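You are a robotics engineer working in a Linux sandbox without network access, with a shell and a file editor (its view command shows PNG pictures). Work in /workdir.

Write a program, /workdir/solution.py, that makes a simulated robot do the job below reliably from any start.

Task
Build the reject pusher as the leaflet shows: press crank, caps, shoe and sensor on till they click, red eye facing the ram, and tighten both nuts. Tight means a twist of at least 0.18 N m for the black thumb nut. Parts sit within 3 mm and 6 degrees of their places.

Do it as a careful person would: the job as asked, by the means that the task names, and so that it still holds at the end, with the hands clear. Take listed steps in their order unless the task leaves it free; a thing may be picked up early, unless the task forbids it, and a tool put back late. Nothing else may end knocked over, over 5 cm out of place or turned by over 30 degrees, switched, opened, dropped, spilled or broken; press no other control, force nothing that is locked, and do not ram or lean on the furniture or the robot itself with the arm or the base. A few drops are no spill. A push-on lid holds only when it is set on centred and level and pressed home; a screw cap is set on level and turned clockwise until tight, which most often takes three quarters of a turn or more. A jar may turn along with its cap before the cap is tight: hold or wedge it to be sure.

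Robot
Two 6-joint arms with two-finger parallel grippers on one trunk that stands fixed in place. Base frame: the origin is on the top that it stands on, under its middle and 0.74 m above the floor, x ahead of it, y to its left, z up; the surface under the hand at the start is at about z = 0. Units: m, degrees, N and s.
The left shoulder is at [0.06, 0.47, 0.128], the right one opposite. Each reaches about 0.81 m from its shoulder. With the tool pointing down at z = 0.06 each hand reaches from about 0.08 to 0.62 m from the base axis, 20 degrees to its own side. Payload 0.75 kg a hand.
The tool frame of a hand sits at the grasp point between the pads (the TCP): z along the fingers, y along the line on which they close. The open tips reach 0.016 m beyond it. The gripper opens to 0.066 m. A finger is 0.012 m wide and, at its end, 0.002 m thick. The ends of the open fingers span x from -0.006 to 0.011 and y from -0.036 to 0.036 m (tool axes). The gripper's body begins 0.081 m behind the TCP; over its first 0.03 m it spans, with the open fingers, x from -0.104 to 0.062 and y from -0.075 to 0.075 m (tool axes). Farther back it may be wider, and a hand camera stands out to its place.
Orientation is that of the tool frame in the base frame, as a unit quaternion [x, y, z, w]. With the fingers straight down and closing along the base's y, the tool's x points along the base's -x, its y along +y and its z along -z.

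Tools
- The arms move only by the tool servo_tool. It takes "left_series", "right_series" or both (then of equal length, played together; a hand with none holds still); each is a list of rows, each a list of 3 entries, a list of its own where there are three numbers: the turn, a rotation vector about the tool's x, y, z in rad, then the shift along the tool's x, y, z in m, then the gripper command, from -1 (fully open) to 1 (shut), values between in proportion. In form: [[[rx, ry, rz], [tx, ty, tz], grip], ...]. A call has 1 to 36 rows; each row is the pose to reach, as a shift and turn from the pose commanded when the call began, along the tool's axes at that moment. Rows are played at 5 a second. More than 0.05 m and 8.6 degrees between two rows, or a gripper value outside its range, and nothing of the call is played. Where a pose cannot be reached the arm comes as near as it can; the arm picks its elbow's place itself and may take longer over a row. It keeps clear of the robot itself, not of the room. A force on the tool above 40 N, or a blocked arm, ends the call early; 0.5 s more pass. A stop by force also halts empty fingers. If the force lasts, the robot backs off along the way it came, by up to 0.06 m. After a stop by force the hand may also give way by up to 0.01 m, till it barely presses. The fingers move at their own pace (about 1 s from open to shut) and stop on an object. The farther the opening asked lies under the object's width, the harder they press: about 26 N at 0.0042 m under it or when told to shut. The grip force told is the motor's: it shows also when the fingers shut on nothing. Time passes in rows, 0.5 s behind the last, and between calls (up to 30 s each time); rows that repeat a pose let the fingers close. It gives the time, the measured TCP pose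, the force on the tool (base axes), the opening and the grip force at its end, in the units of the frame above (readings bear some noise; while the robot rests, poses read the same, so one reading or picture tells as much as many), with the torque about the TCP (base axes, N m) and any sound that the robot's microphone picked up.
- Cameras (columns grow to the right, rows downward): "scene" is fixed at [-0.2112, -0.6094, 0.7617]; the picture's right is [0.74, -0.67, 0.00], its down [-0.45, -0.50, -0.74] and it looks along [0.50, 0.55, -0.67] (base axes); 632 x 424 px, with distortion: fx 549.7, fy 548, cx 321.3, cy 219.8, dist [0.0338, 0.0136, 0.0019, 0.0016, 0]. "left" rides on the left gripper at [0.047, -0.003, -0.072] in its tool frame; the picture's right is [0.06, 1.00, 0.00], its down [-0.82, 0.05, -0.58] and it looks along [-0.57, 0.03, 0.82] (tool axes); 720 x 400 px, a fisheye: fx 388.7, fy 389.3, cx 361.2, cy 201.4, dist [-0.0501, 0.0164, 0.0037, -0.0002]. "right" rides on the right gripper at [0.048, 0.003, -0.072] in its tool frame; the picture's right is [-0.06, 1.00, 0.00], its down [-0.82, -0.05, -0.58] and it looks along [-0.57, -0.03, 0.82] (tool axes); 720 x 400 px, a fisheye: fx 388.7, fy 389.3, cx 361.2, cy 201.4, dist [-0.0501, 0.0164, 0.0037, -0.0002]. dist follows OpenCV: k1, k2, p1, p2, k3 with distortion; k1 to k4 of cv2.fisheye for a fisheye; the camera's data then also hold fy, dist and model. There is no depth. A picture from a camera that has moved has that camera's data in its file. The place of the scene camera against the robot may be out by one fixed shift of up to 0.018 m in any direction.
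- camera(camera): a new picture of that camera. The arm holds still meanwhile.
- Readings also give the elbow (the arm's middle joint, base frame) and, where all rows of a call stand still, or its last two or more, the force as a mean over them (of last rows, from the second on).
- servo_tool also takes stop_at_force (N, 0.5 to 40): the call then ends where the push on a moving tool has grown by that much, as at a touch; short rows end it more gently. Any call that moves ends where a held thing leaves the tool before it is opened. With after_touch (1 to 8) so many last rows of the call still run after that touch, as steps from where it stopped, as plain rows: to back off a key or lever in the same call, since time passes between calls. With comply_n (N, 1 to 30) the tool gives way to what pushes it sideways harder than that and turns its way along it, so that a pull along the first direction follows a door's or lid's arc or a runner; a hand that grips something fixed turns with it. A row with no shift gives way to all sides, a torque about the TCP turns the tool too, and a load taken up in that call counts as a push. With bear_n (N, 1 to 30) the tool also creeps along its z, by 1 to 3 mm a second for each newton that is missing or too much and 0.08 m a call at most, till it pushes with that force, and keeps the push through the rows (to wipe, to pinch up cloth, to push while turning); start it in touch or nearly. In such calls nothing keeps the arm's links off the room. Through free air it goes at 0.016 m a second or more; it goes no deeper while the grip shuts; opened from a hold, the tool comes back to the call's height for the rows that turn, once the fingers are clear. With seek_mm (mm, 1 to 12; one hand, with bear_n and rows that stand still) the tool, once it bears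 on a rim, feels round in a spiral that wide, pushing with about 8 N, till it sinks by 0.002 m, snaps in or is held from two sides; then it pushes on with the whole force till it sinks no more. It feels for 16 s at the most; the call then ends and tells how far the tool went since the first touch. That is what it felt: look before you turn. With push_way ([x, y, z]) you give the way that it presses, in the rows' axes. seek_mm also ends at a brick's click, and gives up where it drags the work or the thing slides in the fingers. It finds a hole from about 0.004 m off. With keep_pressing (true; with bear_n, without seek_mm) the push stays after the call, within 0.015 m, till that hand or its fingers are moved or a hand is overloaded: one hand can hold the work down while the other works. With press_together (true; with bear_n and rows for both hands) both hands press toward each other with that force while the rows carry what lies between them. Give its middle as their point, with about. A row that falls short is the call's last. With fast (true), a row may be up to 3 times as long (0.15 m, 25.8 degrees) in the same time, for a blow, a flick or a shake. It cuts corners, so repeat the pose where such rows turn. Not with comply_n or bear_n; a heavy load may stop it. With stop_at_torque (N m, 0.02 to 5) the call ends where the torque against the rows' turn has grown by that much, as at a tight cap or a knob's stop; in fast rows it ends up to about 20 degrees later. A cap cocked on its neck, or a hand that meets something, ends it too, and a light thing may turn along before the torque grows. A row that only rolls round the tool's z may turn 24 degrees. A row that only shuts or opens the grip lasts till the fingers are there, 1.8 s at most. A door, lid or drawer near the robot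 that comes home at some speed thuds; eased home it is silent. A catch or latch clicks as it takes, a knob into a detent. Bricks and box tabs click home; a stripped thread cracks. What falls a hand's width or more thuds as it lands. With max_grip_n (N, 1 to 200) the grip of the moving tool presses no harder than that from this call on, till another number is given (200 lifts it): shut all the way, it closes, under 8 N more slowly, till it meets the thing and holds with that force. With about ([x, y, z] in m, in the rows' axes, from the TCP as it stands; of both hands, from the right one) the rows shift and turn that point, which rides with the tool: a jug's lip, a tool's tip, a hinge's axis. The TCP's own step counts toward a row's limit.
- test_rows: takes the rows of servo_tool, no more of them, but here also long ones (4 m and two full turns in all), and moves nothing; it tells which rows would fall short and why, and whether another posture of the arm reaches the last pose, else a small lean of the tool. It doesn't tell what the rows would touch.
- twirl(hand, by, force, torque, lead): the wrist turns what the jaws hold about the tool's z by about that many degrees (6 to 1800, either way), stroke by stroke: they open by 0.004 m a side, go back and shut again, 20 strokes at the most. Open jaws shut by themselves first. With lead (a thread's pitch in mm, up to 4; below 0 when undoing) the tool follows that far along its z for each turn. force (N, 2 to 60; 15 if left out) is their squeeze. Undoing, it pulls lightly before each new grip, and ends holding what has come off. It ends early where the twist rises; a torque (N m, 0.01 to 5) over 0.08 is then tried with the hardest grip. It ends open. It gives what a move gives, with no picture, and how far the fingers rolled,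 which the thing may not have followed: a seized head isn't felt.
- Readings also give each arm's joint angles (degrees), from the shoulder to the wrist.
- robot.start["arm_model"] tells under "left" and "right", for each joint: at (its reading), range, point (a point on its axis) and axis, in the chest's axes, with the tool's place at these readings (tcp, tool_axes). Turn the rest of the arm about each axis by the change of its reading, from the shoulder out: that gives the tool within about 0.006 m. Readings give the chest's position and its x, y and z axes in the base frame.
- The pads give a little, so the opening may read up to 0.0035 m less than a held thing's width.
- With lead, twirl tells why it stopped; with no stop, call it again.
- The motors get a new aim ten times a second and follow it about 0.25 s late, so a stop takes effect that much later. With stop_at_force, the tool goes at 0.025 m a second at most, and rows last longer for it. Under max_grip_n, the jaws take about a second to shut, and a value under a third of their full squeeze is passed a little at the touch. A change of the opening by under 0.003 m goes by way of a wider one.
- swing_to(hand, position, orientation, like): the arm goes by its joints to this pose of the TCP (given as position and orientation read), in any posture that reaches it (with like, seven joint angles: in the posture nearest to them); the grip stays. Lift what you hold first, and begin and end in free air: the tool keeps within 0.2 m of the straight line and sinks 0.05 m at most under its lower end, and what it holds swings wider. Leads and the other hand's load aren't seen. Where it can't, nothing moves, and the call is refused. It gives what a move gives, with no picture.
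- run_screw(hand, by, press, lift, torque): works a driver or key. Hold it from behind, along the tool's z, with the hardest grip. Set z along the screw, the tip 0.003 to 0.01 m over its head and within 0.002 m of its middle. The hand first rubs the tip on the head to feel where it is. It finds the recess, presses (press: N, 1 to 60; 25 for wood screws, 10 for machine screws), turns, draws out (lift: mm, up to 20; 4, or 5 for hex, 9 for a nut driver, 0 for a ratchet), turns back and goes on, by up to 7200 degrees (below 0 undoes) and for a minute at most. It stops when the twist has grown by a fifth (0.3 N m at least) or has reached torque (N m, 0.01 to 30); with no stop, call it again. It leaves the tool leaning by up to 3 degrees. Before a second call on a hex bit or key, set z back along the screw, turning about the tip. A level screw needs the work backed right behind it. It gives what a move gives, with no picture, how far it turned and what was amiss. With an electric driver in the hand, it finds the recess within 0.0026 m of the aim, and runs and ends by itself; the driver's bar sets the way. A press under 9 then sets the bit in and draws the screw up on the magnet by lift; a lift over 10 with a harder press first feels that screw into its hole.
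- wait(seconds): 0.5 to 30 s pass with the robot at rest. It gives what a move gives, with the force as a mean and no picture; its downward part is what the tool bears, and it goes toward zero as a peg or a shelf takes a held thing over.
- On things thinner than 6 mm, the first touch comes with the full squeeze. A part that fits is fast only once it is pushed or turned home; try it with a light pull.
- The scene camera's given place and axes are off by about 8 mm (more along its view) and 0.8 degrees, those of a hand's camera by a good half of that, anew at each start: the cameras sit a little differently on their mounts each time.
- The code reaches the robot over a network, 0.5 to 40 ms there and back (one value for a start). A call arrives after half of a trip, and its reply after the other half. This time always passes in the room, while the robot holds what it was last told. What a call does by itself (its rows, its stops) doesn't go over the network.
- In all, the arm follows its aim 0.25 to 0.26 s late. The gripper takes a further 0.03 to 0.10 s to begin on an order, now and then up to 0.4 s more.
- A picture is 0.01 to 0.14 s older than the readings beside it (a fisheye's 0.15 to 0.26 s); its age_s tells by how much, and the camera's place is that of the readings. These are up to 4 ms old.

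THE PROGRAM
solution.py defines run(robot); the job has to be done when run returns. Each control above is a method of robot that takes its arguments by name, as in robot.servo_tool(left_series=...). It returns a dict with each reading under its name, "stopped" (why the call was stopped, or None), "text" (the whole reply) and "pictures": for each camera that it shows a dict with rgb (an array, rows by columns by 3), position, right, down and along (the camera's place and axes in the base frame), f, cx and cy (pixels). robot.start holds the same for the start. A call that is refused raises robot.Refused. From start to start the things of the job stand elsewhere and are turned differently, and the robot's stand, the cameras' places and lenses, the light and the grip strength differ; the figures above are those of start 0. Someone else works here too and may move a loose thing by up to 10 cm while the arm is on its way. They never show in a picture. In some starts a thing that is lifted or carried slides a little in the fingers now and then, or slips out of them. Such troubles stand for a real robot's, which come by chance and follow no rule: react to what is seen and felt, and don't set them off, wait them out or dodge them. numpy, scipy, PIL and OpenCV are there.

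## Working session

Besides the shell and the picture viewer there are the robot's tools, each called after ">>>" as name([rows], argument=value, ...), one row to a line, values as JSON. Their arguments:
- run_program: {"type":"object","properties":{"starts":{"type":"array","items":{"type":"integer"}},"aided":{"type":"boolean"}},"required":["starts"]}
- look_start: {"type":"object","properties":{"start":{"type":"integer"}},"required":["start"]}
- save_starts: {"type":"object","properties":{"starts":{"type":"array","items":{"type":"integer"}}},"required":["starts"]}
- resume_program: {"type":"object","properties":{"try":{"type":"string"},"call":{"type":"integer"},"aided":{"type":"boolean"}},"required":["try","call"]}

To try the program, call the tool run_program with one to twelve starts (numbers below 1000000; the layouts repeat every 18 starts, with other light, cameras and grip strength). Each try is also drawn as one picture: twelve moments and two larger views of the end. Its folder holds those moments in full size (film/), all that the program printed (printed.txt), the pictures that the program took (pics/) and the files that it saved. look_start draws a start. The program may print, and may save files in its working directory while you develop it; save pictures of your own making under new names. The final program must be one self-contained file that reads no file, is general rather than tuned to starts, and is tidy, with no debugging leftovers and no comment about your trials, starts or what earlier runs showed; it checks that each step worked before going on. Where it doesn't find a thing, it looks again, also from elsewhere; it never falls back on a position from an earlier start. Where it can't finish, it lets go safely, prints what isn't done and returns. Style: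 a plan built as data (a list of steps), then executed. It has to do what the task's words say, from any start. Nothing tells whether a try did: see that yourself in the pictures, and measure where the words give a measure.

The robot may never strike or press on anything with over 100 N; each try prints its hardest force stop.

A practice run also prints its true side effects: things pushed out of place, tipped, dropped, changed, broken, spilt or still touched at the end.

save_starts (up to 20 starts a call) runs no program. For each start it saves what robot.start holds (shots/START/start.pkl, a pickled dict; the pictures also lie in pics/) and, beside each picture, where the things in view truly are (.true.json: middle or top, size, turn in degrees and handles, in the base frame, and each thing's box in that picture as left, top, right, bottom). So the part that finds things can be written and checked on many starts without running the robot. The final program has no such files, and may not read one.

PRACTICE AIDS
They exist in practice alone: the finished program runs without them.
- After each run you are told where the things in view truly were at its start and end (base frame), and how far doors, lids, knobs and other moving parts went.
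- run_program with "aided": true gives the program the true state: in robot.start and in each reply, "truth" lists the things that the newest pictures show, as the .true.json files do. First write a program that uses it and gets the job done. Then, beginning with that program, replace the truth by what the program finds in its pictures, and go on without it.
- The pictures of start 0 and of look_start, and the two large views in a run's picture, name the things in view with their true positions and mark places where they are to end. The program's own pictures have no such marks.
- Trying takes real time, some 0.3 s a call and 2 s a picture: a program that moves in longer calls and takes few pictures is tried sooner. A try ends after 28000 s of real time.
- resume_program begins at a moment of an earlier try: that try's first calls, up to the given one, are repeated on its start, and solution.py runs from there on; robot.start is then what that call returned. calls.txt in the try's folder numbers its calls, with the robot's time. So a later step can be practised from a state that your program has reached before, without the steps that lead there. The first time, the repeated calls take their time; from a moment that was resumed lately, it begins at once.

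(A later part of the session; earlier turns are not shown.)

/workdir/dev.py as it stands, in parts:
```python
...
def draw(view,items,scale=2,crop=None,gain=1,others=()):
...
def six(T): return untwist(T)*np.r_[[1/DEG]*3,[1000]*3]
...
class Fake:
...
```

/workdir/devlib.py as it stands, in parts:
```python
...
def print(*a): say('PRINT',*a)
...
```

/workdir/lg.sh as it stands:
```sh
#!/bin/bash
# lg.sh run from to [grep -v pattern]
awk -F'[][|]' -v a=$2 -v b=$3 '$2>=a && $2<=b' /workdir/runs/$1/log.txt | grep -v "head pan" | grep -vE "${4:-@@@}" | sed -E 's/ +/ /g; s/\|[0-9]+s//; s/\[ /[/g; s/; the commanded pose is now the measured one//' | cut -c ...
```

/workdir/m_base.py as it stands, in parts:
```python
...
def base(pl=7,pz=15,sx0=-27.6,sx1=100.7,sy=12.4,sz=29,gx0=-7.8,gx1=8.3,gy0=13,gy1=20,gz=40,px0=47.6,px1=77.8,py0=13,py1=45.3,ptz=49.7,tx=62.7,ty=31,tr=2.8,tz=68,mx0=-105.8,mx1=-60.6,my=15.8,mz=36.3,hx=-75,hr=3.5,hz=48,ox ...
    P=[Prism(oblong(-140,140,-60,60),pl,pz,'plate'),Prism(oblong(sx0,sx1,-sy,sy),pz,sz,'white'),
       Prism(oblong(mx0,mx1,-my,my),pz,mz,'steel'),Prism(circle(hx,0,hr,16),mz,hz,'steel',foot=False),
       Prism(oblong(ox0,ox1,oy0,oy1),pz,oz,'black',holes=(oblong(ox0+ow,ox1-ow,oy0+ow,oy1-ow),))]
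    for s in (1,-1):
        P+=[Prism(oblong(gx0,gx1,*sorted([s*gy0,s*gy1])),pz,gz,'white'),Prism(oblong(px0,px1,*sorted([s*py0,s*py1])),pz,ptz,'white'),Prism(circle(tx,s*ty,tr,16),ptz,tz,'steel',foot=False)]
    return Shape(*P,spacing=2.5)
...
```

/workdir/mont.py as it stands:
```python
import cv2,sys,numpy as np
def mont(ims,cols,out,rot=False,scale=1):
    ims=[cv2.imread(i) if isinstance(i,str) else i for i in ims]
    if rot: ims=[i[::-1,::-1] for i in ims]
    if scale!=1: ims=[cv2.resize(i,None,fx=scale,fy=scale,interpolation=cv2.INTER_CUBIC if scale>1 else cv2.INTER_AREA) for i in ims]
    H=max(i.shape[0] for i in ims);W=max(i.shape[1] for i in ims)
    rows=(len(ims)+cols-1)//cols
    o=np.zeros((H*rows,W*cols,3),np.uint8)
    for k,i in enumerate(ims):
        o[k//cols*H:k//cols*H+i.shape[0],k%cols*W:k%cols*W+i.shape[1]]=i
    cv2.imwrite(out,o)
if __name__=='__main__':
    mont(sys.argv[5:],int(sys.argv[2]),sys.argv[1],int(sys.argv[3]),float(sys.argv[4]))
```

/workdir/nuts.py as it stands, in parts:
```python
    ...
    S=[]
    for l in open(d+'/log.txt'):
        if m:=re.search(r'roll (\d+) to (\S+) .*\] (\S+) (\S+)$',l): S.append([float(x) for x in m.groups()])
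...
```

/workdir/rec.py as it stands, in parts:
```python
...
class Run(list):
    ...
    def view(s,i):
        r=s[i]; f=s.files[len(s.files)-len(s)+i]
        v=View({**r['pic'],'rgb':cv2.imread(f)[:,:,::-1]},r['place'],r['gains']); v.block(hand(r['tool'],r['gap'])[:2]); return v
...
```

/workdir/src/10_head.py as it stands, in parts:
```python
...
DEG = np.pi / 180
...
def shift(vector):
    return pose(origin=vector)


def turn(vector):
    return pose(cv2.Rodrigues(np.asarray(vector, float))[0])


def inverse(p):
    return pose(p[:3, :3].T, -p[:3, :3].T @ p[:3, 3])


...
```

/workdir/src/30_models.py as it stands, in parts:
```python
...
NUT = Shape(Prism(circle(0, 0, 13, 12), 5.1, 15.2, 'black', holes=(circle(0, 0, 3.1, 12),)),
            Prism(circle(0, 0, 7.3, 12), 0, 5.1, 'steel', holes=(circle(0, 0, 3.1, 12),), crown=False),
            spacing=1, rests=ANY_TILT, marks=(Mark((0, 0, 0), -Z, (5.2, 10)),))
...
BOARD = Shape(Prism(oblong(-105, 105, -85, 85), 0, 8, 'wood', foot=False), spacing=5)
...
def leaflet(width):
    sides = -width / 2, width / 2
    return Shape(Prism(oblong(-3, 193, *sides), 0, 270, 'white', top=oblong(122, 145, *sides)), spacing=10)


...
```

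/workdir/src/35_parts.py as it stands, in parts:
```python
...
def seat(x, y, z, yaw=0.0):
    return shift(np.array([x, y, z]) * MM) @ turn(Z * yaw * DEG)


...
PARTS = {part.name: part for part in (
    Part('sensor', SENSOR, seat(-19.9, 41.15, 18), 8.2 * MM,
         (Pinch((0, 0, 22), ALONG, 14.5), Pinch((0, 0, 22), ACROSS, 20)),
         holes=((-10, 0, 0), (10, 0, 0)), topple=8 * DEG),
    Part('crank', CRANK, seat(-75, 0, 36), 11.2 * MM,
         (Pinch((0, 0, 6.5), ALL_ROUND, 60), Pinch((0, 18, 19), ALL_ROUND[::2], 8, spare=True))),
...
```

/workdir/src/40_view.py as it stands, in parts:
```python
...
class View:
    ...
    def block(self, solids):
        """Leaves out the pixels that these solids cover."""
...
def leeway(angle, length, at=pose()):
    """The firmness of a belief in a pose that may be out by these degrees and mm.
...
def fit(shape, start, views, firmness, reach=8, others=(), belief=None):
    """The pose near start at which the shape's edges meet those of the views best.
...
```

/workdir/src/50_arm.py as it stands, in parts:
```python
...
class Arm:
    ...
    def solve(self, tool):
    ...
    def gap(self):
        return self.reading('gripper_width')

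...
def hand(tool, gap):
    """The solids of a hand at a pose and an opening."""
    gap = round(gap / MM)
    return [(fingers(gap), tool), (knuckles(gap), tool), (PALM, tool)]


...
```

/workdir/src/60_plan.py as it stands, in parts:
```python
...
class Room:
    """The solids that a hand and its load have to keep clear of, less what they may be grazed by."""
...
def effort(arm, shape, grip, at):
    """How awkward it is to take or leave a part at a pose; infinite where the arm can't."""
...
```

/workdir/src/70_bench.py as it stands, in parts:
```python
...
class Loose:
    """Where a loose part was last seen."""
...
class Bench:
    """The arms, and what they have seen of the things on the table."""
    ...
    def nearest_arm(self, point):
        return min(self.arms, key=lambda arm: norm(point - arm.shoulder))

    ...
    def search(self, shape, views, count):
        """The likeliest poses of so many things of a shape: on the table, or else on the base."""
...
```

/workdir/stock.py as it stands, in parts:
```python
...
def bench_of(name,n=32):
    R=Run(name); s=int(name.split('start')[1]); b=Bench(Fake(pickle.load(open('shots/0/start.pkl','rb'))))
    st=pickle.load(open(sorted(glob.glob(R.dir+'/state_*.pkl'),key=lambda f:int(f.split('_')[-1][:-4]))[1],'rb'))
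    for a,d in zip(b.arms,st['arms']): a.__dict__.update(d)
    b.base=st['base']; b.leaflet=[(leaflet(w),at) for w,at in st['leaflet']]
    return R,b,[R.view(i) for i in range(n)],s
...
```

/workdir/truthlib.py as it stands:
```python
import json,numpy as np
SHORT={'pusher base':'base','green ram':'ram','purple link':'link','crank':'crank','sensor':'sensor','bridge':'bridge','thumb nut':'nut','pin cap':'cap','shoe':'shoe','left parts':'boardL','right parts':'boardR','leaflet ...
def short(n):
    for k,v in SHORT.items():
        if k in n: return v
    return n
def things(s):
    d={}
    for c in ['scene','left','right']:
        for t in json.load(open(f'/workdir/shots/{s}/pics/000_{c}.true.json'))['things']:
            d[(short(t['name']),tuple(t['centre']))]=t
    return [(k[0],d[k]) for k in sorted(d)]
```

```bash
cd /workdir && cat dbg.py; cat rec.py; cat ed.py; ls runs/025_start41 | head -30
```

```text
from sim import *
import dev
def names(room,shape,at):
    out=[]
    for sh,into,_ in room.solids:
        g=Room([(sh,inverse(into))]).gap(shape,at)
        if g<.012: out.append((next((k for k,v in vars(dev).items() if v is sh),'leaflet'),round(g*1000)))
    return out
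def why(a,room,goal):
    for nm,j in(('start',a.joints),('end',a.nearest(goal))):
        T=a.forward(j); print(nm,(j/DEG).round(),T[:3,3],norm(T[:3,3]-goal[:3,3]))
        for h in(0,.02,.04,.07,.1):
            U=a.forward(a.nearest(shift(h*Z)@T)); print('   ',h,[names(room,*s) for s in hand(U,a.gap)+([(a.load[0],U@a.load[1])] if a.load else [])])
_w=dev.way_through
def w(a,room,goal):
    try: return _w(a,room,goal)
    except Setback: why(a,room,goal); raise
dev.way_through=w
__name__='__main__'; exec(open('sim.py').read().split("if __name__=='__main__':")[1].replace('\n  ','\n'))
from dev import *
import os
class Run(list):
    def __init__(s,name):
        s.dir=glob.glob(f'/workdir/runs/{name}')[0]; list.__init__(s,pickle.load(open(s.dir+'/log.pkl','rb')))
        s.files=sorted([f for f in glob.glob(s.dir+'/pics/*.png') if not os.path.basename(f).startswith('000')],key=lambda f:int(os.path.basename(f).split('_')[0]))
    def view(s,i):
        r=s[i]; f=s.files[len(s.files)-len(s)+i]
        v=View({**r['pic'],'rgb':cv2.imread(f)[:,:,::-1]},r['place'],r['gains']); v.block(hand(r['tool'],r['gap'])[:2]); return v
def solids(L): return [(globals()[n],at) for n,at in L]
def tile(v,items,centre,half,out=300,text='',gain=1.1,others=()):
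    c=np.clip(v.project(centre),half,v.size-half) if centre is not None else v.size/2
    im=draw(v,items,out/2/half,(c[0]-half,c[1]-half,c[0]+half,c[1]+half),gain,others)[::-1,::-1].copy()
    cv2.putText(im,text,(2,12),0,.45,(0,0,255),1); return im
def show(R,idx,half=100,cols=4,out=300,fits=True):
    ims=[]
    for i in idx:
        r=R[i]; F=[(globals()[f[0]],f[1]) for f in r['fits']]; small=min(F,key=lambda f:f[0].radius) if F else None
        ims.append(tile(R.view(i),F if fits else [],carry(small[1],small[0].middle) if F else None,half,out,f"{i} {r['tag']} "+' '.join(f'{f[2]:.2f}' for f in r['fits'])))
    return ims
if __name__=='__main__':
    R=Run(sys.argv[1])
    if len(sys.argv)==2: print([(i,r['tag']) for i,r in enumerate(R)])
    else:
        a=[eval(a) for a in sys.argv[3:]]; mont(show(R,eval(sys.argv[2]),*a),a[1] if len(a)>1 else 4,'/workdir/v/a.png')
def sub(f,a,b):
    import glob
    f=glob.glob(f'/workdir/src/{f}*.py')[0] if f[0].isdigit() else f
    s=open(f).read(); assert s.count(a)==1,(f,s.count(a),a[:60]); open(f,'w').write(s.replace(a,b))
def cut(f,a,b,new):
    """replace from the start of a up to (not including) b"""
    import glob
    f=glob.glob(f'/workdir/src/{f}*.py')[0] if f[0].isdigit() else f
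    s=open(f).read(); i=s.index(a); j=s.index(b,i+1) if b else len(s); open(f,'w').write(s[:i]+new+s[j:])
calls.txt
film
film.png
log.pkl
log.txt
mot.pkl
pics
printed.txt
solution.py
state_0.pkl
state_103.pkl
state_306.pkl
state_362.pkl
state_403.pkl
state_70.pkl
```

```bash
cd /workdir && cat > st.py <<'E'
# load a saved state as a bench
from rec import *
import dev
NAME={v:k for k,v in vars(dev).items() if isinstance(v,Shape)}
def load(run,n):
    b=Bench(Fake(pickle.load(open('shots/0/start.pkl','rb')))); st=pickle.load(open(f'runs/{run}/state_{n}.pkl','rb'))
    for a,d,rep in zip(b.arms,st['arms'],st['replies']): a.__dict__.update(d); a.reply=rep; a.shies=lambda *k:False
    b.stale=False; b.base,b.mounted,b.boards=st['base'],tuple(st['mounted']),[(BOARD,at) for at in st['boards']]
    b.leaflet=[(leaflet(w),at) for w,at in st['leaflet']]; b.loose=[Loose(vars(dev)[n],at) for n,at in st['loose']]
    return b,st
def names(room,shape,at,lim=.012):
    out=[]
    for sh,into,_ in room.solids:
        g=Room([(sh,inverse(into))]).gap(shape,at)
        if g<lim: out.append((NAME.get(sh,'leaflet'),round(g*1000,1)))
    return out
E
cat > t.py <<'E'
from st import *
b,st=load('025_start41',403)
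print(six(b.base),[(w,six(at)) for w,at in st['leaflet']],[six(at) for s,at in b.boards])
for i in b.loose: print(NAME[i.shape],six(i.at))
p=PARTS['first nut']; item=min([i for i in b.loose if i.shape is NUT],key=lambda i:norm(i.at[:3,3]-[.468,-.23,0]))
room=b.room(item)
print('nearest',b.nearest_arm((b.base@p.seat)[:3,3]).side,(b.base@p.seat)[:3,3])
for a in b.arms:
  for g in p.grips:
    if g.spare or g.cost: continue
    T=b.base@p.seat@g.at
    print(a.side,(a.solve(T)/DEG).round(),round(effort(a,NUT,g,b.base@p.seat),2),'take',round(effort(a,NUT,g,item.at),2),[names(room,*s) for s in hand(T,.033)])
E
python t.py | cut -c1-200 | awk 'NR<14 || NR%3==0'
```

```text
[ -0.1    0.22 -81.56 279.31  33.98  -0.66] [(np.float64(436.0), array([  0.  ,   0.  ,   0.  , 434.05,  48.56,   0.  ]))] [array([   0.  ,    0.  ,   90.67,  264.08, -241.31,    0.  ]), array([ -0.  
NUT [   0.      0.     47.29  469.61 -229.1    -2.68]
NUT [   0.      0.    -45.46   51.57 -203.54   -2.37]
LINK [  2.96  -2.55 -92.87 306.28 274.94  14.93]
CAP [  -0.     -0.    -26.    364.56 -324.05   -3.39]
CAP [  47.55  -77.91   61.69  402.97 -133.64    7.03]
SHOE [   0.      0.   -165.2   215.78 -203.69    7.57]
nearest right [ 0.32 -0.02  0.06]
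left [-62.  46.  46.  -0.  88.  19.] inf take inf [[('BRIDGE', np.float64(5.1))], [], []]
left [-62.  46.  46.  -0.  88.   4.] inf take inf [[('BRIDGE', np.float64(5.1))], [], []]
left [-62.  46.  46.  -0.  88. -11.] inf take inf [[('BRIDGE', np.float64(5.1))], [], []]
left [-62.  46.  46.  -0.  88. -26.] inf take inf [[('BRIDGE', np.float64(5.1))], [], []]
left [-62.  46.  46.  -0.  88. -41.] inf take inf [[('BRIDGE', np.float64(5.1))], [], []]
left [-62.  46.  46.  -0.  88. -71.] inf take inf [[('BRIDGE', np.float64(5.1))], [], []]
left [ -62.   46.   46.   -0.   88. -116.] inf take inf [[('BRIDGE', np.float64(5.1))], [], []]
left [ -62.   46.   46.   -0.   88. -161.] inf take inf [[('BRIDGE', np.float64(5.1))], [], []]
left [-62.  46.  46.  -0.  88. 154.] inf take inf [[('BRIDGE', np.float64(5.1))], [], []]
left [-62.  46.  46.  -0.  88. 109.] inf take inf [[('BRIDGE', np.float64(5.1))], [], []]
left [-62.  46.  46.  -0.  88.  64.] inf take inf [[('BRIDGE', np.float64(5.1))], [], []]
right [ 60.  36.  66.   0.  79. 141.] 0.09 take 0.0 [[('BRIDGE', np.float64(5.1))], [], []]
right [60. 36. 66.  0. 79. 96.] 0.04 take 0.02 [[('BRIDGE', np.float64(5.1))], [], []]
right [60. 36. 66.  0. 79. 51.] 0.01 take 0.05 [[('BRIDGE', np.float64(5.1))], [], []]
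right [60. 36. 66.  0. 79.  6.] 0.0 take 0.11 [[('BRIDGE', np.float64(5.1))], [], []]
right [ 60.  36.  66.   0.  79. -39.] 0.01 take 0.35 [[('BRIDGE', np.float64(5.1))], [], []]
right [ 60.  36.  66.   0.  79. -84.] 0.03 take 0.06 [[('BRIDGE', np.float64(5.1))], [], []]
right [  60.   36.   66.    0.   79. -129.] 0.08 take 0.02 [[('BRIDGE', np.float64(5.1))], [], []]
right [  60.   36.   66.    0.   79. -174.] inf take 0.0 [[('BRIDGE', np.float64(5.1))], [], []]
```

```bash
cd /workdir && ./lg.sh 025_start52 1029 1140 | head -70; cat mv.py; python mv.py 025_start52 1040 1050
```

```text
[1029|p155] refit BASE 0.62 n1117 [-0.1 -0. -0.2 0.2 -0.4 -0. ]
[1029|p155] refit BASE 0.68 n960 [-0. -0. 0.2 0.1 0.6 0.1]
[1029|p155] SEAT crank cap score 0.82 n186 [1.3 -0. 0. 0.2 0.2 -0.2] clicked True
[1029|p155] STEP ram cap cpu 160 rss 222 08:11:08
[1035|p158] identify CAP 0.77 marks 0.50 tilt 0 yaw -122 [371. -276.4 6.5] foot 0.0 3
[1035|p158] pick right w18 open38 lean0 cost0.0 q [32.4 14.3 113.6 0. 52.1 -56.1] -> seat [78.3 26.2 82.2 -0.3 71.6 0.2]
[1038|p159] refit CAP 0.78 n90 [-0. 0. -0. -0.2 -0.1 0. ]
[1041|p160] refit CAP 0.68 n91 [-0. 0. -0. -0.1 -0.3 0. ]
[1050|p160] UNSETTLED [0.8 -0.4 0.1 -1.1 -1.7 -5.6]
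[1050|p160] PRINT ram cap: the fingers did not get round it
[1050|p160] free_hands
[1062|p163] identify CAP 0.82 marks 0.50 tilt 2 yaw 122 [370.9 -276.3 7.2] foot 0.4 3
[1062|p163] pick right w18 open38 lean0 cost0.0 q [31.4 14.6 112.9 2.2 53.8 -92.1] -> seat [78.3 26.2 82.2 -0.3 71.6 0.2]
[1064|p164] refit CAP 0.75 n90 [-0. 0. 0. -0. -0.4 0. ]
[1068|p165] refit CAP 0.73 n91 [-0. 0. -0. 0.1 -0.2 -0. ]
[1077|p165] UNSETTLED [0.8 0. 0.2 -0. -1.7 -4.2]
[1077|p165] PRINT ram cap: the fingers did not get round it
[1077|p165] free_hands
[1089|p168] identify CAP 0.82 marks 0.50 tilt 3 yaw -161 [370.8 -276.5 7.3] foot 0.4 3
[1089|p168] pick right w18 open38 lean0 cost0.0 q [30.2 14.9 112.6 2.5 54.1 69.2] -> seat [78.3 26.2 82.2 -0.3 71.6 0.2]
[1091|p169] refit CAP 0.72 n91 [0. 0. 0. -0.1 -0.2 -0. ]
[1095|p170] refit CAP 0.68 n91 [0. 0. 0. -0.3 0.1 0. ]
[1105|p170] UNSETTLED [-0.5 -0.1 0. -0.1 1.3 -4.1]
[1105|p170] PRINT ram cap: the fingers did not get round it
[1105|p170] free_hands
[1117|p173] identify CAP 0.79 marks 0.50 tilt 3 yaw -53 [371.2 -276.2 7. ] foot 0.2 3
[1117|p173] pick right w18 open38 lean0 cost0.0 q [30.4 14.2 113.7 2.7 53.5 156.3] -> seat [78.3 26.2 82.2 -0.3 71.6 0.2]
[1120|p174] refit CAP 0.71 n91 [0. -0. -0. -0.5 -0.1 -0. ]
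[1124|p175] refit CAP 0.70 n91 [0. -0. -0. 0.1 -0.1 -0. ]
[1136|p175] UNSETTLED [-0.2 0.7 -0.2 2.2 0.3 -3.9]
[1136|p175] PRINT ram cap: the fingers did not get round it
[1136|p175] free_hands
import sys; sys.path.insert(0,'/workdir')
from dev import *
M=pickle.load(open('/workdir/runs/%s/mot.pkl'%sys.argv[1],'rb'))
A={s:Arm(Fake(pickle.load(open('/workdir/shots/0/start.pkl','rb'))),s) for s in('left','right')}
for m in M:
    if int(sys.argv[2])<=m['call']<=int(sys.argv[3]):
        a=A[m['side']]; P=lambda q:a.forward(q)[:3,3]*1000
        print(m['call'],m['who'][-3:],'from',P(m['q0']),'aim',None if not m['aim'] else P(m['aim'][0])-P(m['q0']),'got',P(m['q'])-P(m['q0']),'cmd-q',((m['cmds'][-1]-m['q'])/DEG*10).round().astype(int),m['F'],m['T'][2])
1040 ['glide', 'follow', 'safe'] from [ 367.7 -270.    52.1] aim [  0.45   0.21 -18.88] got [  0.3   0.3 -18.1] cmd-q [ 2  0  1 -2 -4  4] [1.9, 0.1, 6.3] -0.02
1042 ['glide', 'follow', 'safe'] from [ 368.  -269.7   34. ] aim [ -0.07   0.05 -15.64] got [  0.9   0.3 -10.3] cmd-q [  3   5   4  -2 -11   6] [2.7, -0.7, 23.0] 0.1
1043 ['glide', 'follow', 'safe'] from [ 368.9 -269.4   23.7] aim [-0.97 -0.25 -5.34] got [ 0.2  0.1 -0. ] cmd-q [  3   6   5  -2 -11   8] [2.9, 0.4, 23.7] 0.1
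1044 ['glide', 'follow', 'safe'] from [ 369.1 -269.3   23.7] aim [-1.17 -0.35 -5.34] got [0.1 0.1 0.1] cmd-q [ 4  9  3 -4 -8  9] [2.7, 0.8, 24.6] 0.12
1045 ['glide', 'follow', 'safe'] from [ 369.2 -269.2   23.8] aim [-1.27 -0.45 -5.44] got [ 0.   0.1 -0. ] cmd-q [ 3 10  4 -3 -8  8] [0.2, -1.3, 24.3] 0.11
1046 ['glide', 'follow', 'safe'] from [ 369.2 -269.1   23.8] aim [-1.27 -0.55 -5.44] got [0.2 0.1 0. ] cmd-q [ 3 11  4 -2 -8  7] [-0.4, -2.0, 26.5] 0.13
1047 ['glide', 'follow', 'safe'] from [ 369.4 -269.    23.8] aim [-1.47 -0.65 -5.44] got [0.  0.1 0.1] cmd-q [ 2 12  4  3 -8  4] [3.5, -1.2, 29.2] 0.1
1048 ['glide', 'follow', 'safe'] from [ 369.4 -268.9   23.9] aim [-1.47 -0.75 -5.54] got [0.2 0.1 0. ] cmd-q [-1 14  4  3 -7 -2] [-1.9, -1.4, 28.5] 0.05
1049 ['glide', 'follow', 'safe'] from [ 369.6 -268.8   23.9] aim [-1.67 -0.85 -5.54] got [ 0.   0.1 -0. ] cmd-q [-1 15  4  2 -7 -1] [-2.4, -2.0, 26.4] 0.09
1050 ['glide', 'follow', 'safe'] from [ 369.6 -268.7   23.9] aim [-1.67 -0.95 -5.54] got [ 0.1  0.1 -0. ] cmd-q [ 2 16  4 -1 -6  3] [-1.3, -1.9, 29.9] 0.1
```

```bash
cd /workdir && python rec.py 025_start52 '[156,157,158,159,160,163,164,165]' 110 4
```

```text
(no output)
```

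View /workdir/v/a.png

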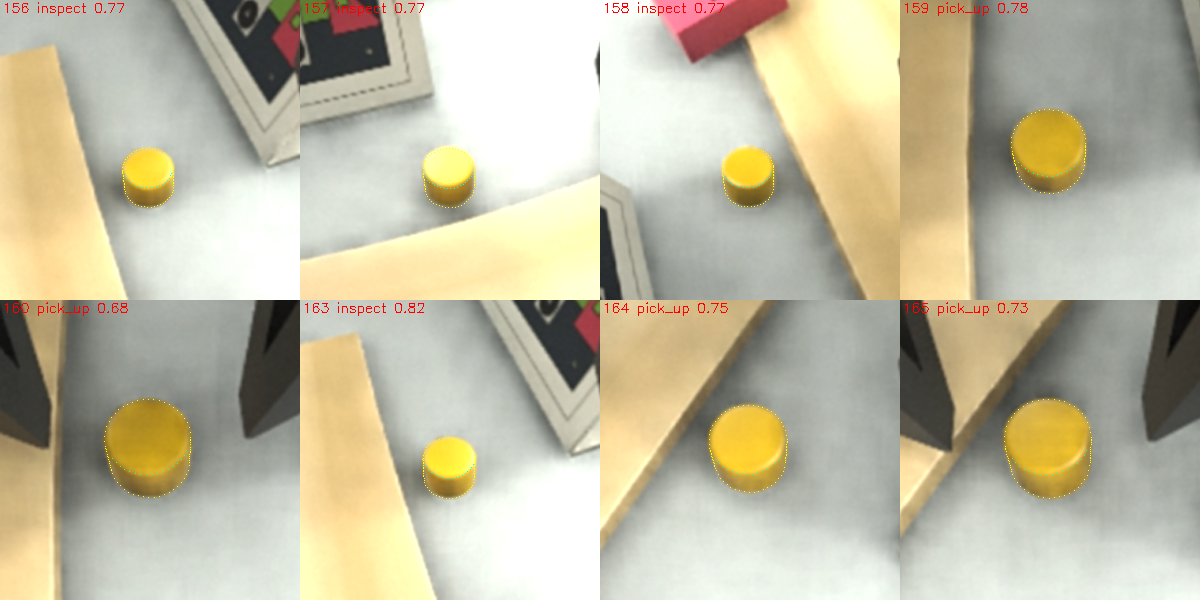

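```bash
cd /workdir && cat src/40_view.py
```

```text
# ---------------------------------------------------------------- pictures

HUES = {'pink': 350, 'green': 88, 'blue': 217, 'purple': 266, 'wood': 38}


def likeness(rgb, paint):
    """How much the colours look like a paint; a step of 1 is a plain border."""
    red, green, blue = rgb[..., 0], rgb[..., 1], rgb[..., 2]
    top = np.maximum(np.maximum(red, green), blue) + 12
    if paint in HUES:
        a, b = (red - (green + blue) / 2) / top, (green - blue) * 0.866 / top
        c, s = float(np.cos(HUES[paint] * DEG)), float(np.sin(HUES[paint] * DEG))
        return np.clip((a * c + b * s - 1.3 * np.abs(b * c - a * s)) * 3, 0, 2)
    if paint == 'yellow':
        return np.clip((np.minimum(red, green) - blue - 0.7 * np.abs(0.9 * red - green)) / top * 4 - 0.8,
                       -0.8, 2)
    if paint == 'grey':
        return 3 * (np.minimum(np.minimum(red, green), blue) + 12) / top
    light = np.log(red + green + blue + 30) * 3
    return light if paint == 'white' else -light


class View:
    """A picture with its lens, the camera's pose, and the pixels that the fingers block."""

    def __init__(self, picture, place, gains=1.0):
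        self.rgb = cv2.GaussianBlur(picture['rgb'], (0, 0), 0.8)
        self.gains = np.float32(gains)
        self.size = np.array(self.rgb.shape[1::-1])
        self.focal = np.array([picture['f'], picture['fy']])
        self.centre = np.array([picture['cx'], picture['cy']])
        self.lens = picture['dist']
        self.place = place
        self.blocked = np.zeros(self.rgb.shape[:2], bool)

    def bend(self, angle):
        k, square = self.lens, angle * angle
        return angle * (1 + square * (k[0] + square * (k[1] + square * (k[2] + square * k[3]))))

    def pixels(self, points):
        """Where points of the camera's frame show."""
        off = np.hypot(points[..., 0], points[..., 1]) + 1e-12
        scale = self.bend(np.minimum(np.arctan2(off, points[..., 2]), 1.6)) / off
        return points[..., :2] * scale[..., None] * self.focal + self.centre

    def rays(self, pixels):
        """The directions of pixels in the camera's frame."""
        flat = (np.asarray(pixels, float) - self.centre) / self.focal
        bent = norm(flat, axis=-1, keepdims=True) + 1e-12
        angles = np.linspace(0, 1.6, 400)
        angle = np.interp(bent, self.bend(angles), angles)
        return np.concatenate([flat / bent * np.sin(angle), np.cos(angle)], -1)

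    def project(self, points):
        return self.pixels(carry(inverse(self.place), points))

    def ground(self, pixels, height):
        """Where the rays of pixels come down to a height."""
        rays = self.rays(pixels) @ self.place[:3, :3].T
        return self.place[:3, 3] + rays * (height - self.place[2, 3]) / np.minimum(rays[..., 2:], -0.02)

    def block(self, solids):
        """Leaves out the pixels that these solids cover."""
        coarse = np.dstack(np.meshgrid(*[np.arange(1.5, size, 4) for size in self.size]))
        ends = carry(self.place, self.rays(coarse.reshape(-1, 2)))
        covered = np.zeros(len(ends), bool)
        for shape, at in solids:
            covered |= shape.hides(carry(inverse(at), self.place[:3, 3]), carry(inverse(at), ends))
        covered = cv2.resize(covered.reshape(coarse.shape[:2]).astype(np.float32), self.size)
        self.blocked |= cv2.dilate(covered, np.ones((7, 7))) > 0.4

    def shows(self, pixels, margin=3):
        inside = np.all((pixels >= margin) & (pixels < self.size - 1 - margin), -1)
        at = np.clip(np.rint(pixels).astype(int), 0, self.size - 1)
        return inside & ~self.blocked[at[..., 1], at[..., 0]]

    def colours(self, pixels):
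        return sample(self.rgb, pixels) * self.gains


@lru_cache(maxsize=8)
def slopes(view, paint):
    """The way in which the likeness to a paint rises at each pixel; plain borders all count alike."""
    like = cv2.GaussianBlur(likeness(view.rgb * view.gains, paint), (0, 0), 1.0)
    slope = np.dstack(np.gradient(like)[::-1])
    slope *= ~view.blocked[..., None] / (norm(slope, axis=2, keepdims=True) + 0.12)
    return np.pad(cv2.GaussianBlur(slope, (0, 0), 1.2)[1:-1, 1:-1], ((1, 1), (1, 1), (0, 0)))


def sample(image, pixels):
    if not len(pixels):
        return np.zeros(pixels.shape[:2] + image.shape[2:], np.float32)
    return cv2.remap(image, pixels.astype(np.float32), None, cv2.INTER_LINEAR,
                     borderMode=cv2.BORDER_REPLICATE)


# ---------------------------------------------------------------- fitting models to pictures

class Trace:
    """The edge points of a shape at a pose that one view should show."""

    def __init__(self, shape, at, view, others=()):
        self.view, self.lens_from_world = view, inverse(view.place)
        seen_as = self.lens_from_world @ at
        eye = inverse(seen_as)[:3, 3]
        toward = unit(eye - shape.points)
        first, second = np.sum(toward * shape.first, 1), np.sum(toward * shape.second, 1)
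        outline = (first > 0) != (second > 0)
        crease = ~shape.rounded & (np.minimum(first, second) > 0.12)
        chosen = np.flatnonzero((outline | crease) & (shape.paints != 'mirror'))
        chosen = chosen[~shape.hides(eye, shape.points[chosen])]
        self.whole = len(chosen)
        chosen = chosen[view.shows(view.pixels(carry(seen_as, shape.points[chosen])))]
        for other, other_at in others:
            into = inverse(other_at) @ at
            chosen = chosen[~other.hides(carry(into, eye), carry(into, shape.points[chosen]))]
        self.chosen, self.paints = chosen, shape.paints[chosen]
        self.outline, self.rims = outline[chosen], shape.rims[chosen]
        self.glancing = (~shape.rounded & (np.maximum(first, second) < 0.33))[chosen]  # such faces lose their colour
        corner = shape.first[chosen] + shape.second[chosen]
        grazed = unit(np.cross(toward[chosen], shape.ways[chosen]))
        grazed = np.where(self.outline[:, None], grazed * np.sign(np.sum(grazed * corner, 1))[:, None], unit(corner))
        self.points = shape.points[chosen] + shape.bevels[chosen, None] * (grazed - corner)
        self.pixels = view.pixels(carry(seen_as, self.points))

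        def image_of(ways):
            return view.pixels(carry(seen_as, self.points + 0.1 * MM * ways[chosen])) - self.pixels

        self.along = unit(image_of(shape.ways))
        self.out = self.along[:, ::-1] * [1, -1]
        inward = self.outline & (np.sum(self.out * image_of(shape.first + shape.second), 1) < 0)
        self.out[inward] *= -1

    def search(self, reach):
        """Finds up to four borders across each point: their offsets and their strengths."""
        steps = np.arange(-reach - 3, reach + 4)
        line = self.pixels[:, None] + steps[:, None] * self.out[:, None]
        colours = sum(self.view.colours(line + side * self.along[:, None]) for side in (-1.5, 0, 1.5)) / 3
        slope = norm(colours[:, 2:] - colours[:, :-2], axis=2)
        before, here, after = slope[:, 1:-3], slope[:, 2:-2], slope[:, 3:-1]
        strength = here ** 2 / (here ** 2 + (7 + 0.04 * colours[:, 3:-3].mean(2)) ** 2)
        for paint in set(self.paints) - {'steel'}:
            rows = self.paints == paint
            like = likeness(colours[rows], paint)
            inner, outer = (like[:, :-6] + like[:, 1:-5]) / 2, (like[:, 6:] + like[:, 5:-1]) / 2
            if paint in HUES or paint == 'yellow':
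                border = np.maximum(ramp(inner - outer, 0.05, 0.4) * ramp(inner, 0.1, 0.4),
                                    0.5 * self.glancing[rows, None])
                fold = ramp(np.minimum(inner, outer), 0.15, 0.5)
            else:
                border = np.maximum(ramp(inner - outer, 0, 0.3), 0.25)
                fold = ramp(np.abs(inner - outer), 4, 1.5)
            darker = ramp((colours[rows, 1:-5] - colours[rows, 5:-1]).sum(2), 0, 20)
            strength[rows] *= np.where(self.rims[rows, None], darker,
                                       np.where(self.outline[rows, None], border, 0.7 * fold))
        strength *= (here >= before) & (here > after)
        exact = steps[3:-3] + np.clip((before - after) / np.minimum(2 * (before + after - 2 * here), -1e-6), -.5, .5)
        best = np.argsort(-strength, 1)[:, :4]
        self.offsets = np.take_along_axis(exact, best, 1)
        self.strengths = np.take_along_axis(strength, best, 1)
        return self

    def compare(self, at, swell, width):
        """For another pose, with the outline swollen by so many pixels: each point's miss, weight and Jacobian."""
        seen_as = self.lens_from_world @ at
        probes = carry(seen_as, self.points[:, None] + np.vstack([np.zeros(3), np.eye(3) * 1e-5]))
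        across = np.sum((self.view.pixels(probes) - self.pixels[:, None]) * self.out[:, None], 2)
        pull = (across[:, 1:] - across[:, :1]) / 1e-5
        misses = self.offsets - across[:, :1] - swell * self.outline[:, None]
        weights = self.strengths / (1 + (misses / width) ** 2) ** 2
        rows, best = np.arange(len(pull)), weights.argmax(1)
        return misses[rows, best], weights[rows, best], np.c_[np.cross(self.points, pull), pull]


@dataclass
class Fit:
    at: np.ndarray
    score: float = 0.0      # how well the edges in view were met, 0 to 1
    share: float = 0.0      # the share of the edges that was in view
    count: int = 0
    firmness: np.ndarray = field(default_factory=lambda: np.zeros((6, 6)))


def leeway(angle, length, at=pose()):
    """The firmness of a belief in a pose that may be out by these degrees and mm.

    Each is one value, or three along the outer frame's axes.
    """
    axes = block_diag(at[:3, :3], at[:3, :3])
    return axes.T / np.r_[np.ones(3) * angle * DEG, np.ones(3) * length * MM] ** 2 @ axes


def fit(shape, start, views, firmness, reach=8, others=(), belief=None):
    """The pose near start at which the shape's edges meet those of the views best.

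    All views but the last may be shifted a little, as the arm's readings are not exact,
    and an outline that blur has swollen all round is not taken for a nearer one.
    """
    at, belief = start, start if belief is None else belief
    nudges, swell = np.zeros((len(views), 3)), 0.0
    holds = np.repeat([1 / (0.4 * MM) ** 2] * (len(views) - 1) + [1 / (0.001 * MM) ** 2], 3)
    for span in [reach] + [r for r in (12, 6) if r < reach * 0.8] + [3]:
        traces = [Trace(shape, at @ shift(nudge), view, others).search(span) for view, nudge in zip(views, nudges)]
        count = sum(len(trace.points) for trace in traces)
        if count < 8:
            return Fit(start)
        for width in np.geomspace(span * 0.7, max(1.2, span * 0.2), 4):
            miss, weight, rate = zip(*[t.compare(at @ shift(n), swell, width) for t, n in zip(traces, nudges)])
            miss, weight = np.concatenate(miss), np.concatenate(weight)
            rate = np.c_[np.vstack(rate), block_diag(*[rows[:, 3:] for rows in rate]),
                         np.concatenate([trace.outline for trace in traces])]
            pulled = rate.T * weight / max(1, width * 0.6) ** 2
            step = np.linalg.solve(
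                pulled @ rate + block_diag(firmness, np.diag(holds), 2),
                pulled @ miss + np.r_[firmness @ untwist(inverse(at) @ belief), -holds * nudges.ravel(), -2 * swell])
            at, nudges, swell = at @ twist(step[:6]), nudges + step[6:-1].reshape(-1, 3), swell + step[-1]
    worth = np.concatenate([np.where(trace.outline | trace.rims, 1, 0.4) for trace in traces])
    return Fit(at, float(np.minimum(weight, worth).sum() / worth.sum()),
               count / sum(trace.whole for trace in traces), count, (pulled @ rate)[:6, :6])


def slide(shape, guess, view, span, others=()):
    """Slides the outline of a guessed pose over the picture. Gives how well it sits at best, and where."""
    trace = Trace(shape, guess, view, others)
    usable = np.flatnonzero(trace.outline & (trace.paints != 'steel'))
    usable = usable[::len(usable) // 120 + 1]
    if len(usable) < 6:
        return 0.0, guess
    steps = np.arange(-span, span + 1, 2 if span < 20 else 3)
    moves = np.dstack(np.meshgrid(steps, steps)).reshape(-1, 2)
    total = np.zeros(len(moves))
    for paint in set(trace.paints[usable]):
        rows = usable[trace.paints[usable] == paint]
        met = sample(slopes(view, paint), trace.pixels[rows] + moves[:, None])
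        total += np.sum(np.maximum(-np.einsum('mpk,pk->mp', met, trace.out[rows]), 0) ** 2, 1)
    middle, eye = trace.pixels[usable].mean(0), view.place[:3, 3]
    rays = view.rays([middle, middle + moves[total.argmax()]]) @ view.place[:3, :3].T
    distance = np.median(norm(carry(guess, trace.points) - eye, axis=1))
    return (total.max() / (len(usable) + 20),
            shift((rays[1] - rays[0]) * distance / 2) @ turned(guess, swing(*rays) / 2, eye))


def hunt(shape, guesses, view, span, firmness, others=(), belief=None):
    """The best fit that begins within span pixels of one of the guessed poses."""
    found = sorted((slide(shape, guess, view, span, others) for guess in guesses), key=lambda item: -item[0])
    return max((fit(shape, at, [view], firmness, 8, others, belief) for _, at in found[:3]),
               key=lambda result: result.score)


def refit(shape, at, view, firmness, span, others=(), if_moved=None, guesses=()):
    """Mends a trusted pose, unless the picture shows plainly that the thing has moved."""
    near = fit(shape, at, [view], firmness, 8, others)
    moved = hunt(shape, [at, *guesses], view, span, firmness if if_moved is None else if_moved, others, at)
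    return moved if moved.score > near.score + 0.05 + 4 / (moved.count + 1) else near


def marked(shape, at, views):
    """How surely the shape's marks show where this pose puts them, 0 to 1; a half if none is in view."""
    total, weight = 0.15, 0.3
    for view, mark in product(views, shape.marks):
        face = shift(mark.centre) @ turn(swing(Z, mark.normal))
        facing = unit(view.place[:3, 3] - carry(at, face[:3, 3] * MM)) @ at[:3, :3] @ mark.normal
        circles = carry(face, [ring(circle(0, 0, radius, 12), 0) for radius in mark.radii]) + [[0 * Z], [mark.beside]]
        pixels = view.project(carry(at, circles * MM))
        if facing > 0.3 and view.shows(pixels).all():
            inner, outer = np.log(np.median(view.colours(pixels), 1) + 10)
            total, weight = total + facing * ramp(norm(inner - outer), 0.2, 0.5), weight + facing
    return total / weight
```

```bash
cd /workdir && cat > t.py <<'E'
from st import *
b,st=load('025_start52',1029); R=Run('025_start52')
print([six(at) for s,at in b.boards])
from truthlib import things
print([(k,t['centre'],t.get('turn')) for k,t in things(16) if 'board' in k or 'tray' in k])
V=[R.view(i) for i in (156,157,158)]
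ims=[draw(v,b.boards,1) for v in V]
for s,at in b.boards:
    f=fit(BOARD,at,V,leeway([.05,.05,3],[10,10,1],at),24,b.things()); print(f.score,f.share,f.count,six(inverse(at)@f.at))
    if f.count: ims+=[draw(v,[(BOARD,f.at)],1) for v in V]
mont(ims,3,'v/a.png')
E
python t.py; cat moved.py
```

```text
[array([ -0.  ,  -0.  , -90.47, 271.88, 260.73,   0.  ])]
[('boardL', [0.263, 0.264, 0.008], None), ('boardR', [0.263, -0.296, 0.004], None)]
0.7171318353760182 0.21889400921658986 95 [ 0.   -0.   -0.21  3.53 -0.99 -0.19]
# when did the base / boards / other things move (aided runs: truth; else my own base fits)
from rec import *
for d in sorted(sum([glob.glob('runs/'+p) for p in sys.argv[1].split(',')],[])):
    R=pickle.load(open(d+'/log.pkl','rb')); last={}; out=[]
    for i,r in enumerate(R):
        T=[(t['name'][:9],np.array(t['centre'][:2])) for t in r['truth'] or [] if any(k in t['name'] for k in('base','board','leaflet'))] if r['truth'] is not None else [('base',f[1][:2,3]) for f in r['fits'] if f[0]=='BASE' and f[2]>.36]
        for n,c in T:
            if n in last and norm(c-last[n][0])>(.0025 if r['truth'] is not None else .007): out.append(f"{n} {norm(c-last[n][0])*1000:.0f}mm calls {last[n][1]}-{r['call']} {r['tag']}")
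            last[n]=c,r['call']
    print(d[5:],out)
```

```bash
cd /workdir && grep -oE "^\[[0-9]+\|[0-9]+s\|p[0-9]+\] stock|[0-9] boards" runs/02[345]*/log.txt | paste - - | awk '{print $1,$3}' | sed -E 's/runs\///; s/\/log.txt//; s/ runs.*:/ /' | grep -v " 2$"; grep -c "boards" runs/02[345]*/log.txt | awk -F: '{s+=$2} END{print s}'; grep stock runs/025_start52/log.txt; cat > t.py <<'E'
from stock import *
_id=dev.identify
def ident(shape,foot,*a):
    f=_id(shape,foot,*a); print(NAME[shape],foot*1000,a[3]/DEG,f'{f.score:.2f} {f.share:.2f}',six(f.at)); return f
dev.identify=ident
R,b,V,s=bench_of('025_start52')
for v in V: v.block(b.stand+b.leaflet)
print([six(a) for a in b.search(BOARD,V,2)])
mont([draw(V[i],[(BOARD,shift([.263,-.296,0])@turn(Z*90*DEG))],1) for i in (12,13,14,15,16,17)],2,'v/a.png')
E
python t.py
```

```text
025_start52:[71|148s|p31] 1
50
[71|148s|p31] stock SENSOR[228 439  12] CRANK[118 332  10] RAM[ 42 197  18] BRIDGE[ 178 -228   13] NUT[ 245 -467    3] NUT[378  19   9] LINK[312 212  19] CAP[ 370 -277    7] CAP[ 382 -164    2] SHOE[ 357 -369   17] 1 boards; base [ 78.2 155.3 -16.3]
BOARD [272.5 257.5   4. ] 92.0 0.81 0.58 [  0.     0.   -90.47 271.88 260.73  -2.22]
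BOARD [ 270.  -297.5    4. ] 88.0 0.17 0.67 [  -0.     -0.    -93.36  267.67 -301.9    -8.44]
BOARD [ 122.5 -285.     4. ] 84.0 0.06 0.52 [   0.      0.    -93.49  128.9  -294.2     0.15]
BOARD [417.5 247.5   4. ] 84.0 0.08 0.67 [ -0.    -0.   -91.04 413.69 258.56  -0.55]
BOARD [ 410.  -302.5    4. ] 88.0 0.07 0.61 [  -0.     -0.     86.32  402.01 -304.36   -0.27]
BOARD [272.5 257.5   4. ] 92.0 0.81 0.58 [  0.     0.   -90.47 271.88 260.73  -2.22]
BOARD [ 270.  -297.5    4. ] 88.0 0.17 0.67 [  -0.     -0.    -93.36  267.67 -301.9    -8.44]
BOARD [ 122.5 -285.     4. ] 84.0 0.06 0.52 [   0.      0.    -93.49  128.9  -294.2     0.15]
BOARD [417.5 247.5   4. ] 84.0 0.08 0.67 [ -0.    -0.   -91.04 413.69 258.56  -0.55]
BOARD [ 410.  -302.5    4. ] 88.0 0.07 0.61 [  -0.     -0.     86.32  402.01 -304.36   -0.27]
BOARD [280. 400.   4.] -96.0 0.17 0.62 [ -0.    -0.   -90.58 272.58 384.43  -3.61]
BOARD [262.5 117.5   4. ] 84.0 0.23 0.47 [  0.    -0.   -90.39 270.74 131.37  -0.2 ]
BOARD [ 297.5 -160.     4. ] 72.0 0.04 0.41 [   0.59   -8.97   -0.74  284.58 -163.45   -8.75]
BOARD [132.5 282.5   4. ] 176.0 0.06 0.55 [ -0.    -0.   -97.22 146.47 269.76  -3.32]
BOARD [ 375.  -452.5    4. ] 72.0 0.01 0.70 [   0.      0.     97.15  368.77 -452.36   -2.05]
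BOARD [ 70. 465.   4.] 140.0 0.00 0.00 [  0.   0.   0.  70. 465.   4.]
BOARD [410.  107.5   4. ] 160.0 0.00 0.00 [  0.    0.    0.  410.  107.5   4. ]
BOARD [ 150.  -142.5    4. ] -108.00000000000001 0.00 0.38 [   0.     -0.    173.89  155.78 -144.67    1.61]
BOARD [ 235.  -442.5    4. ] -108.00000000000001 0.04 0.62 [   0.      0.     10.95  236.77 -434.47   -3.87]
BOARD [407.5 -47.5   4. ] 40.0 0.00 0.00 [  0.    0.    0.  407.5 -47.5   4. ]
BOARD [ 495. -165.    4.] 140.0 0.00 0.00 [   0.    0.    0.  495. -165.    4.]
BOARD [295.27 -83.83  20.  ] 4.0 0.05 0.44 [ -0.    -0.    -0.58 305.39 -87.21  16.29]
BOARD [295.27  56.17  20.  ] 0.0 0.02 0.44 [ -0.     0.   -74.95 289.28  46.99   8.9 ]
BOARD [  7.77 -76.33  20.  ] 119.99999999999999 0.00 0.39 [  0.    -0.    70.     9.56 -75.33  16.02]
BOARD [20.27 88.67 20.  ] 56.0 0.00 0.49 [ -0.     0.   -95.01  19.59  88.64  17.9 ]
BOARD [295.27 -83.83  20.  ] 4.0 0.05 0.44 [ -0.    -0.    -0.58 305.39 -87.21  16.29]
BOARD [295.27  56.17  20.  ] 0.0 0.02 0.44 [ -0.     0.   -74.95 289.28  46.99   8.9 ]
BOARD [  7.77 -76.33  20.  ] 119.99999999999999 0.00 0.39 [  0.    -0.    70.     9.56 -75.33  16.02]
BOARD [20.27 88.67 20.  ] 56.0 0.00 0.49 [ -0.     0.   -95.01  19.59  88.64  17.9 ]
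BOARD [175.27 141.17  50.  ] 24.0 0.08 0.40 [ -0.    -0.   -90.65 191.41 140.44  57.1 ]
BOARD [262.77  23.67  50.  ] 72.0 0.02 0.37 [ -0.    -0.   -29.89 266.27  22.22  47.46]
BOARD [ 295.27 -138.83   50.  ] 84.0 0.09 0.31 [  -0.     -0.     89.38  297.13 -143.73   45.02]
BOARD [ 107.77 -173.83   50.  ] 160.0 0.02 0.56 [   0.      0.    -89.83  103.83 -171.28   48.7 ]
BOARD [175.27 141.17  50.  ] 24.0 0.08 0.40 [ -0.    -0.   -90.65 191.41 140.44  57.1 ]
BOARD [262.77  23.67  50.  ] 72.0 0.02 0.37 [ -0.    -0.   -29.89 266.27  22.22  47.46]
BOARD [ 295.27 -138.83   50.  ] 84.0 0.09 0.31 [  -0.     -0.     89.38  297.13 -143.73   45.02]
BOARD [ 107.77 -173.83   50.  ] 160.0 0.02 0.56 [   0.      0.    -89.83  103.83 -171.28   48.7 ]
[array([  0.  ,   0.  , -90.47, 271.88, 260.73,  -2.22])]
```

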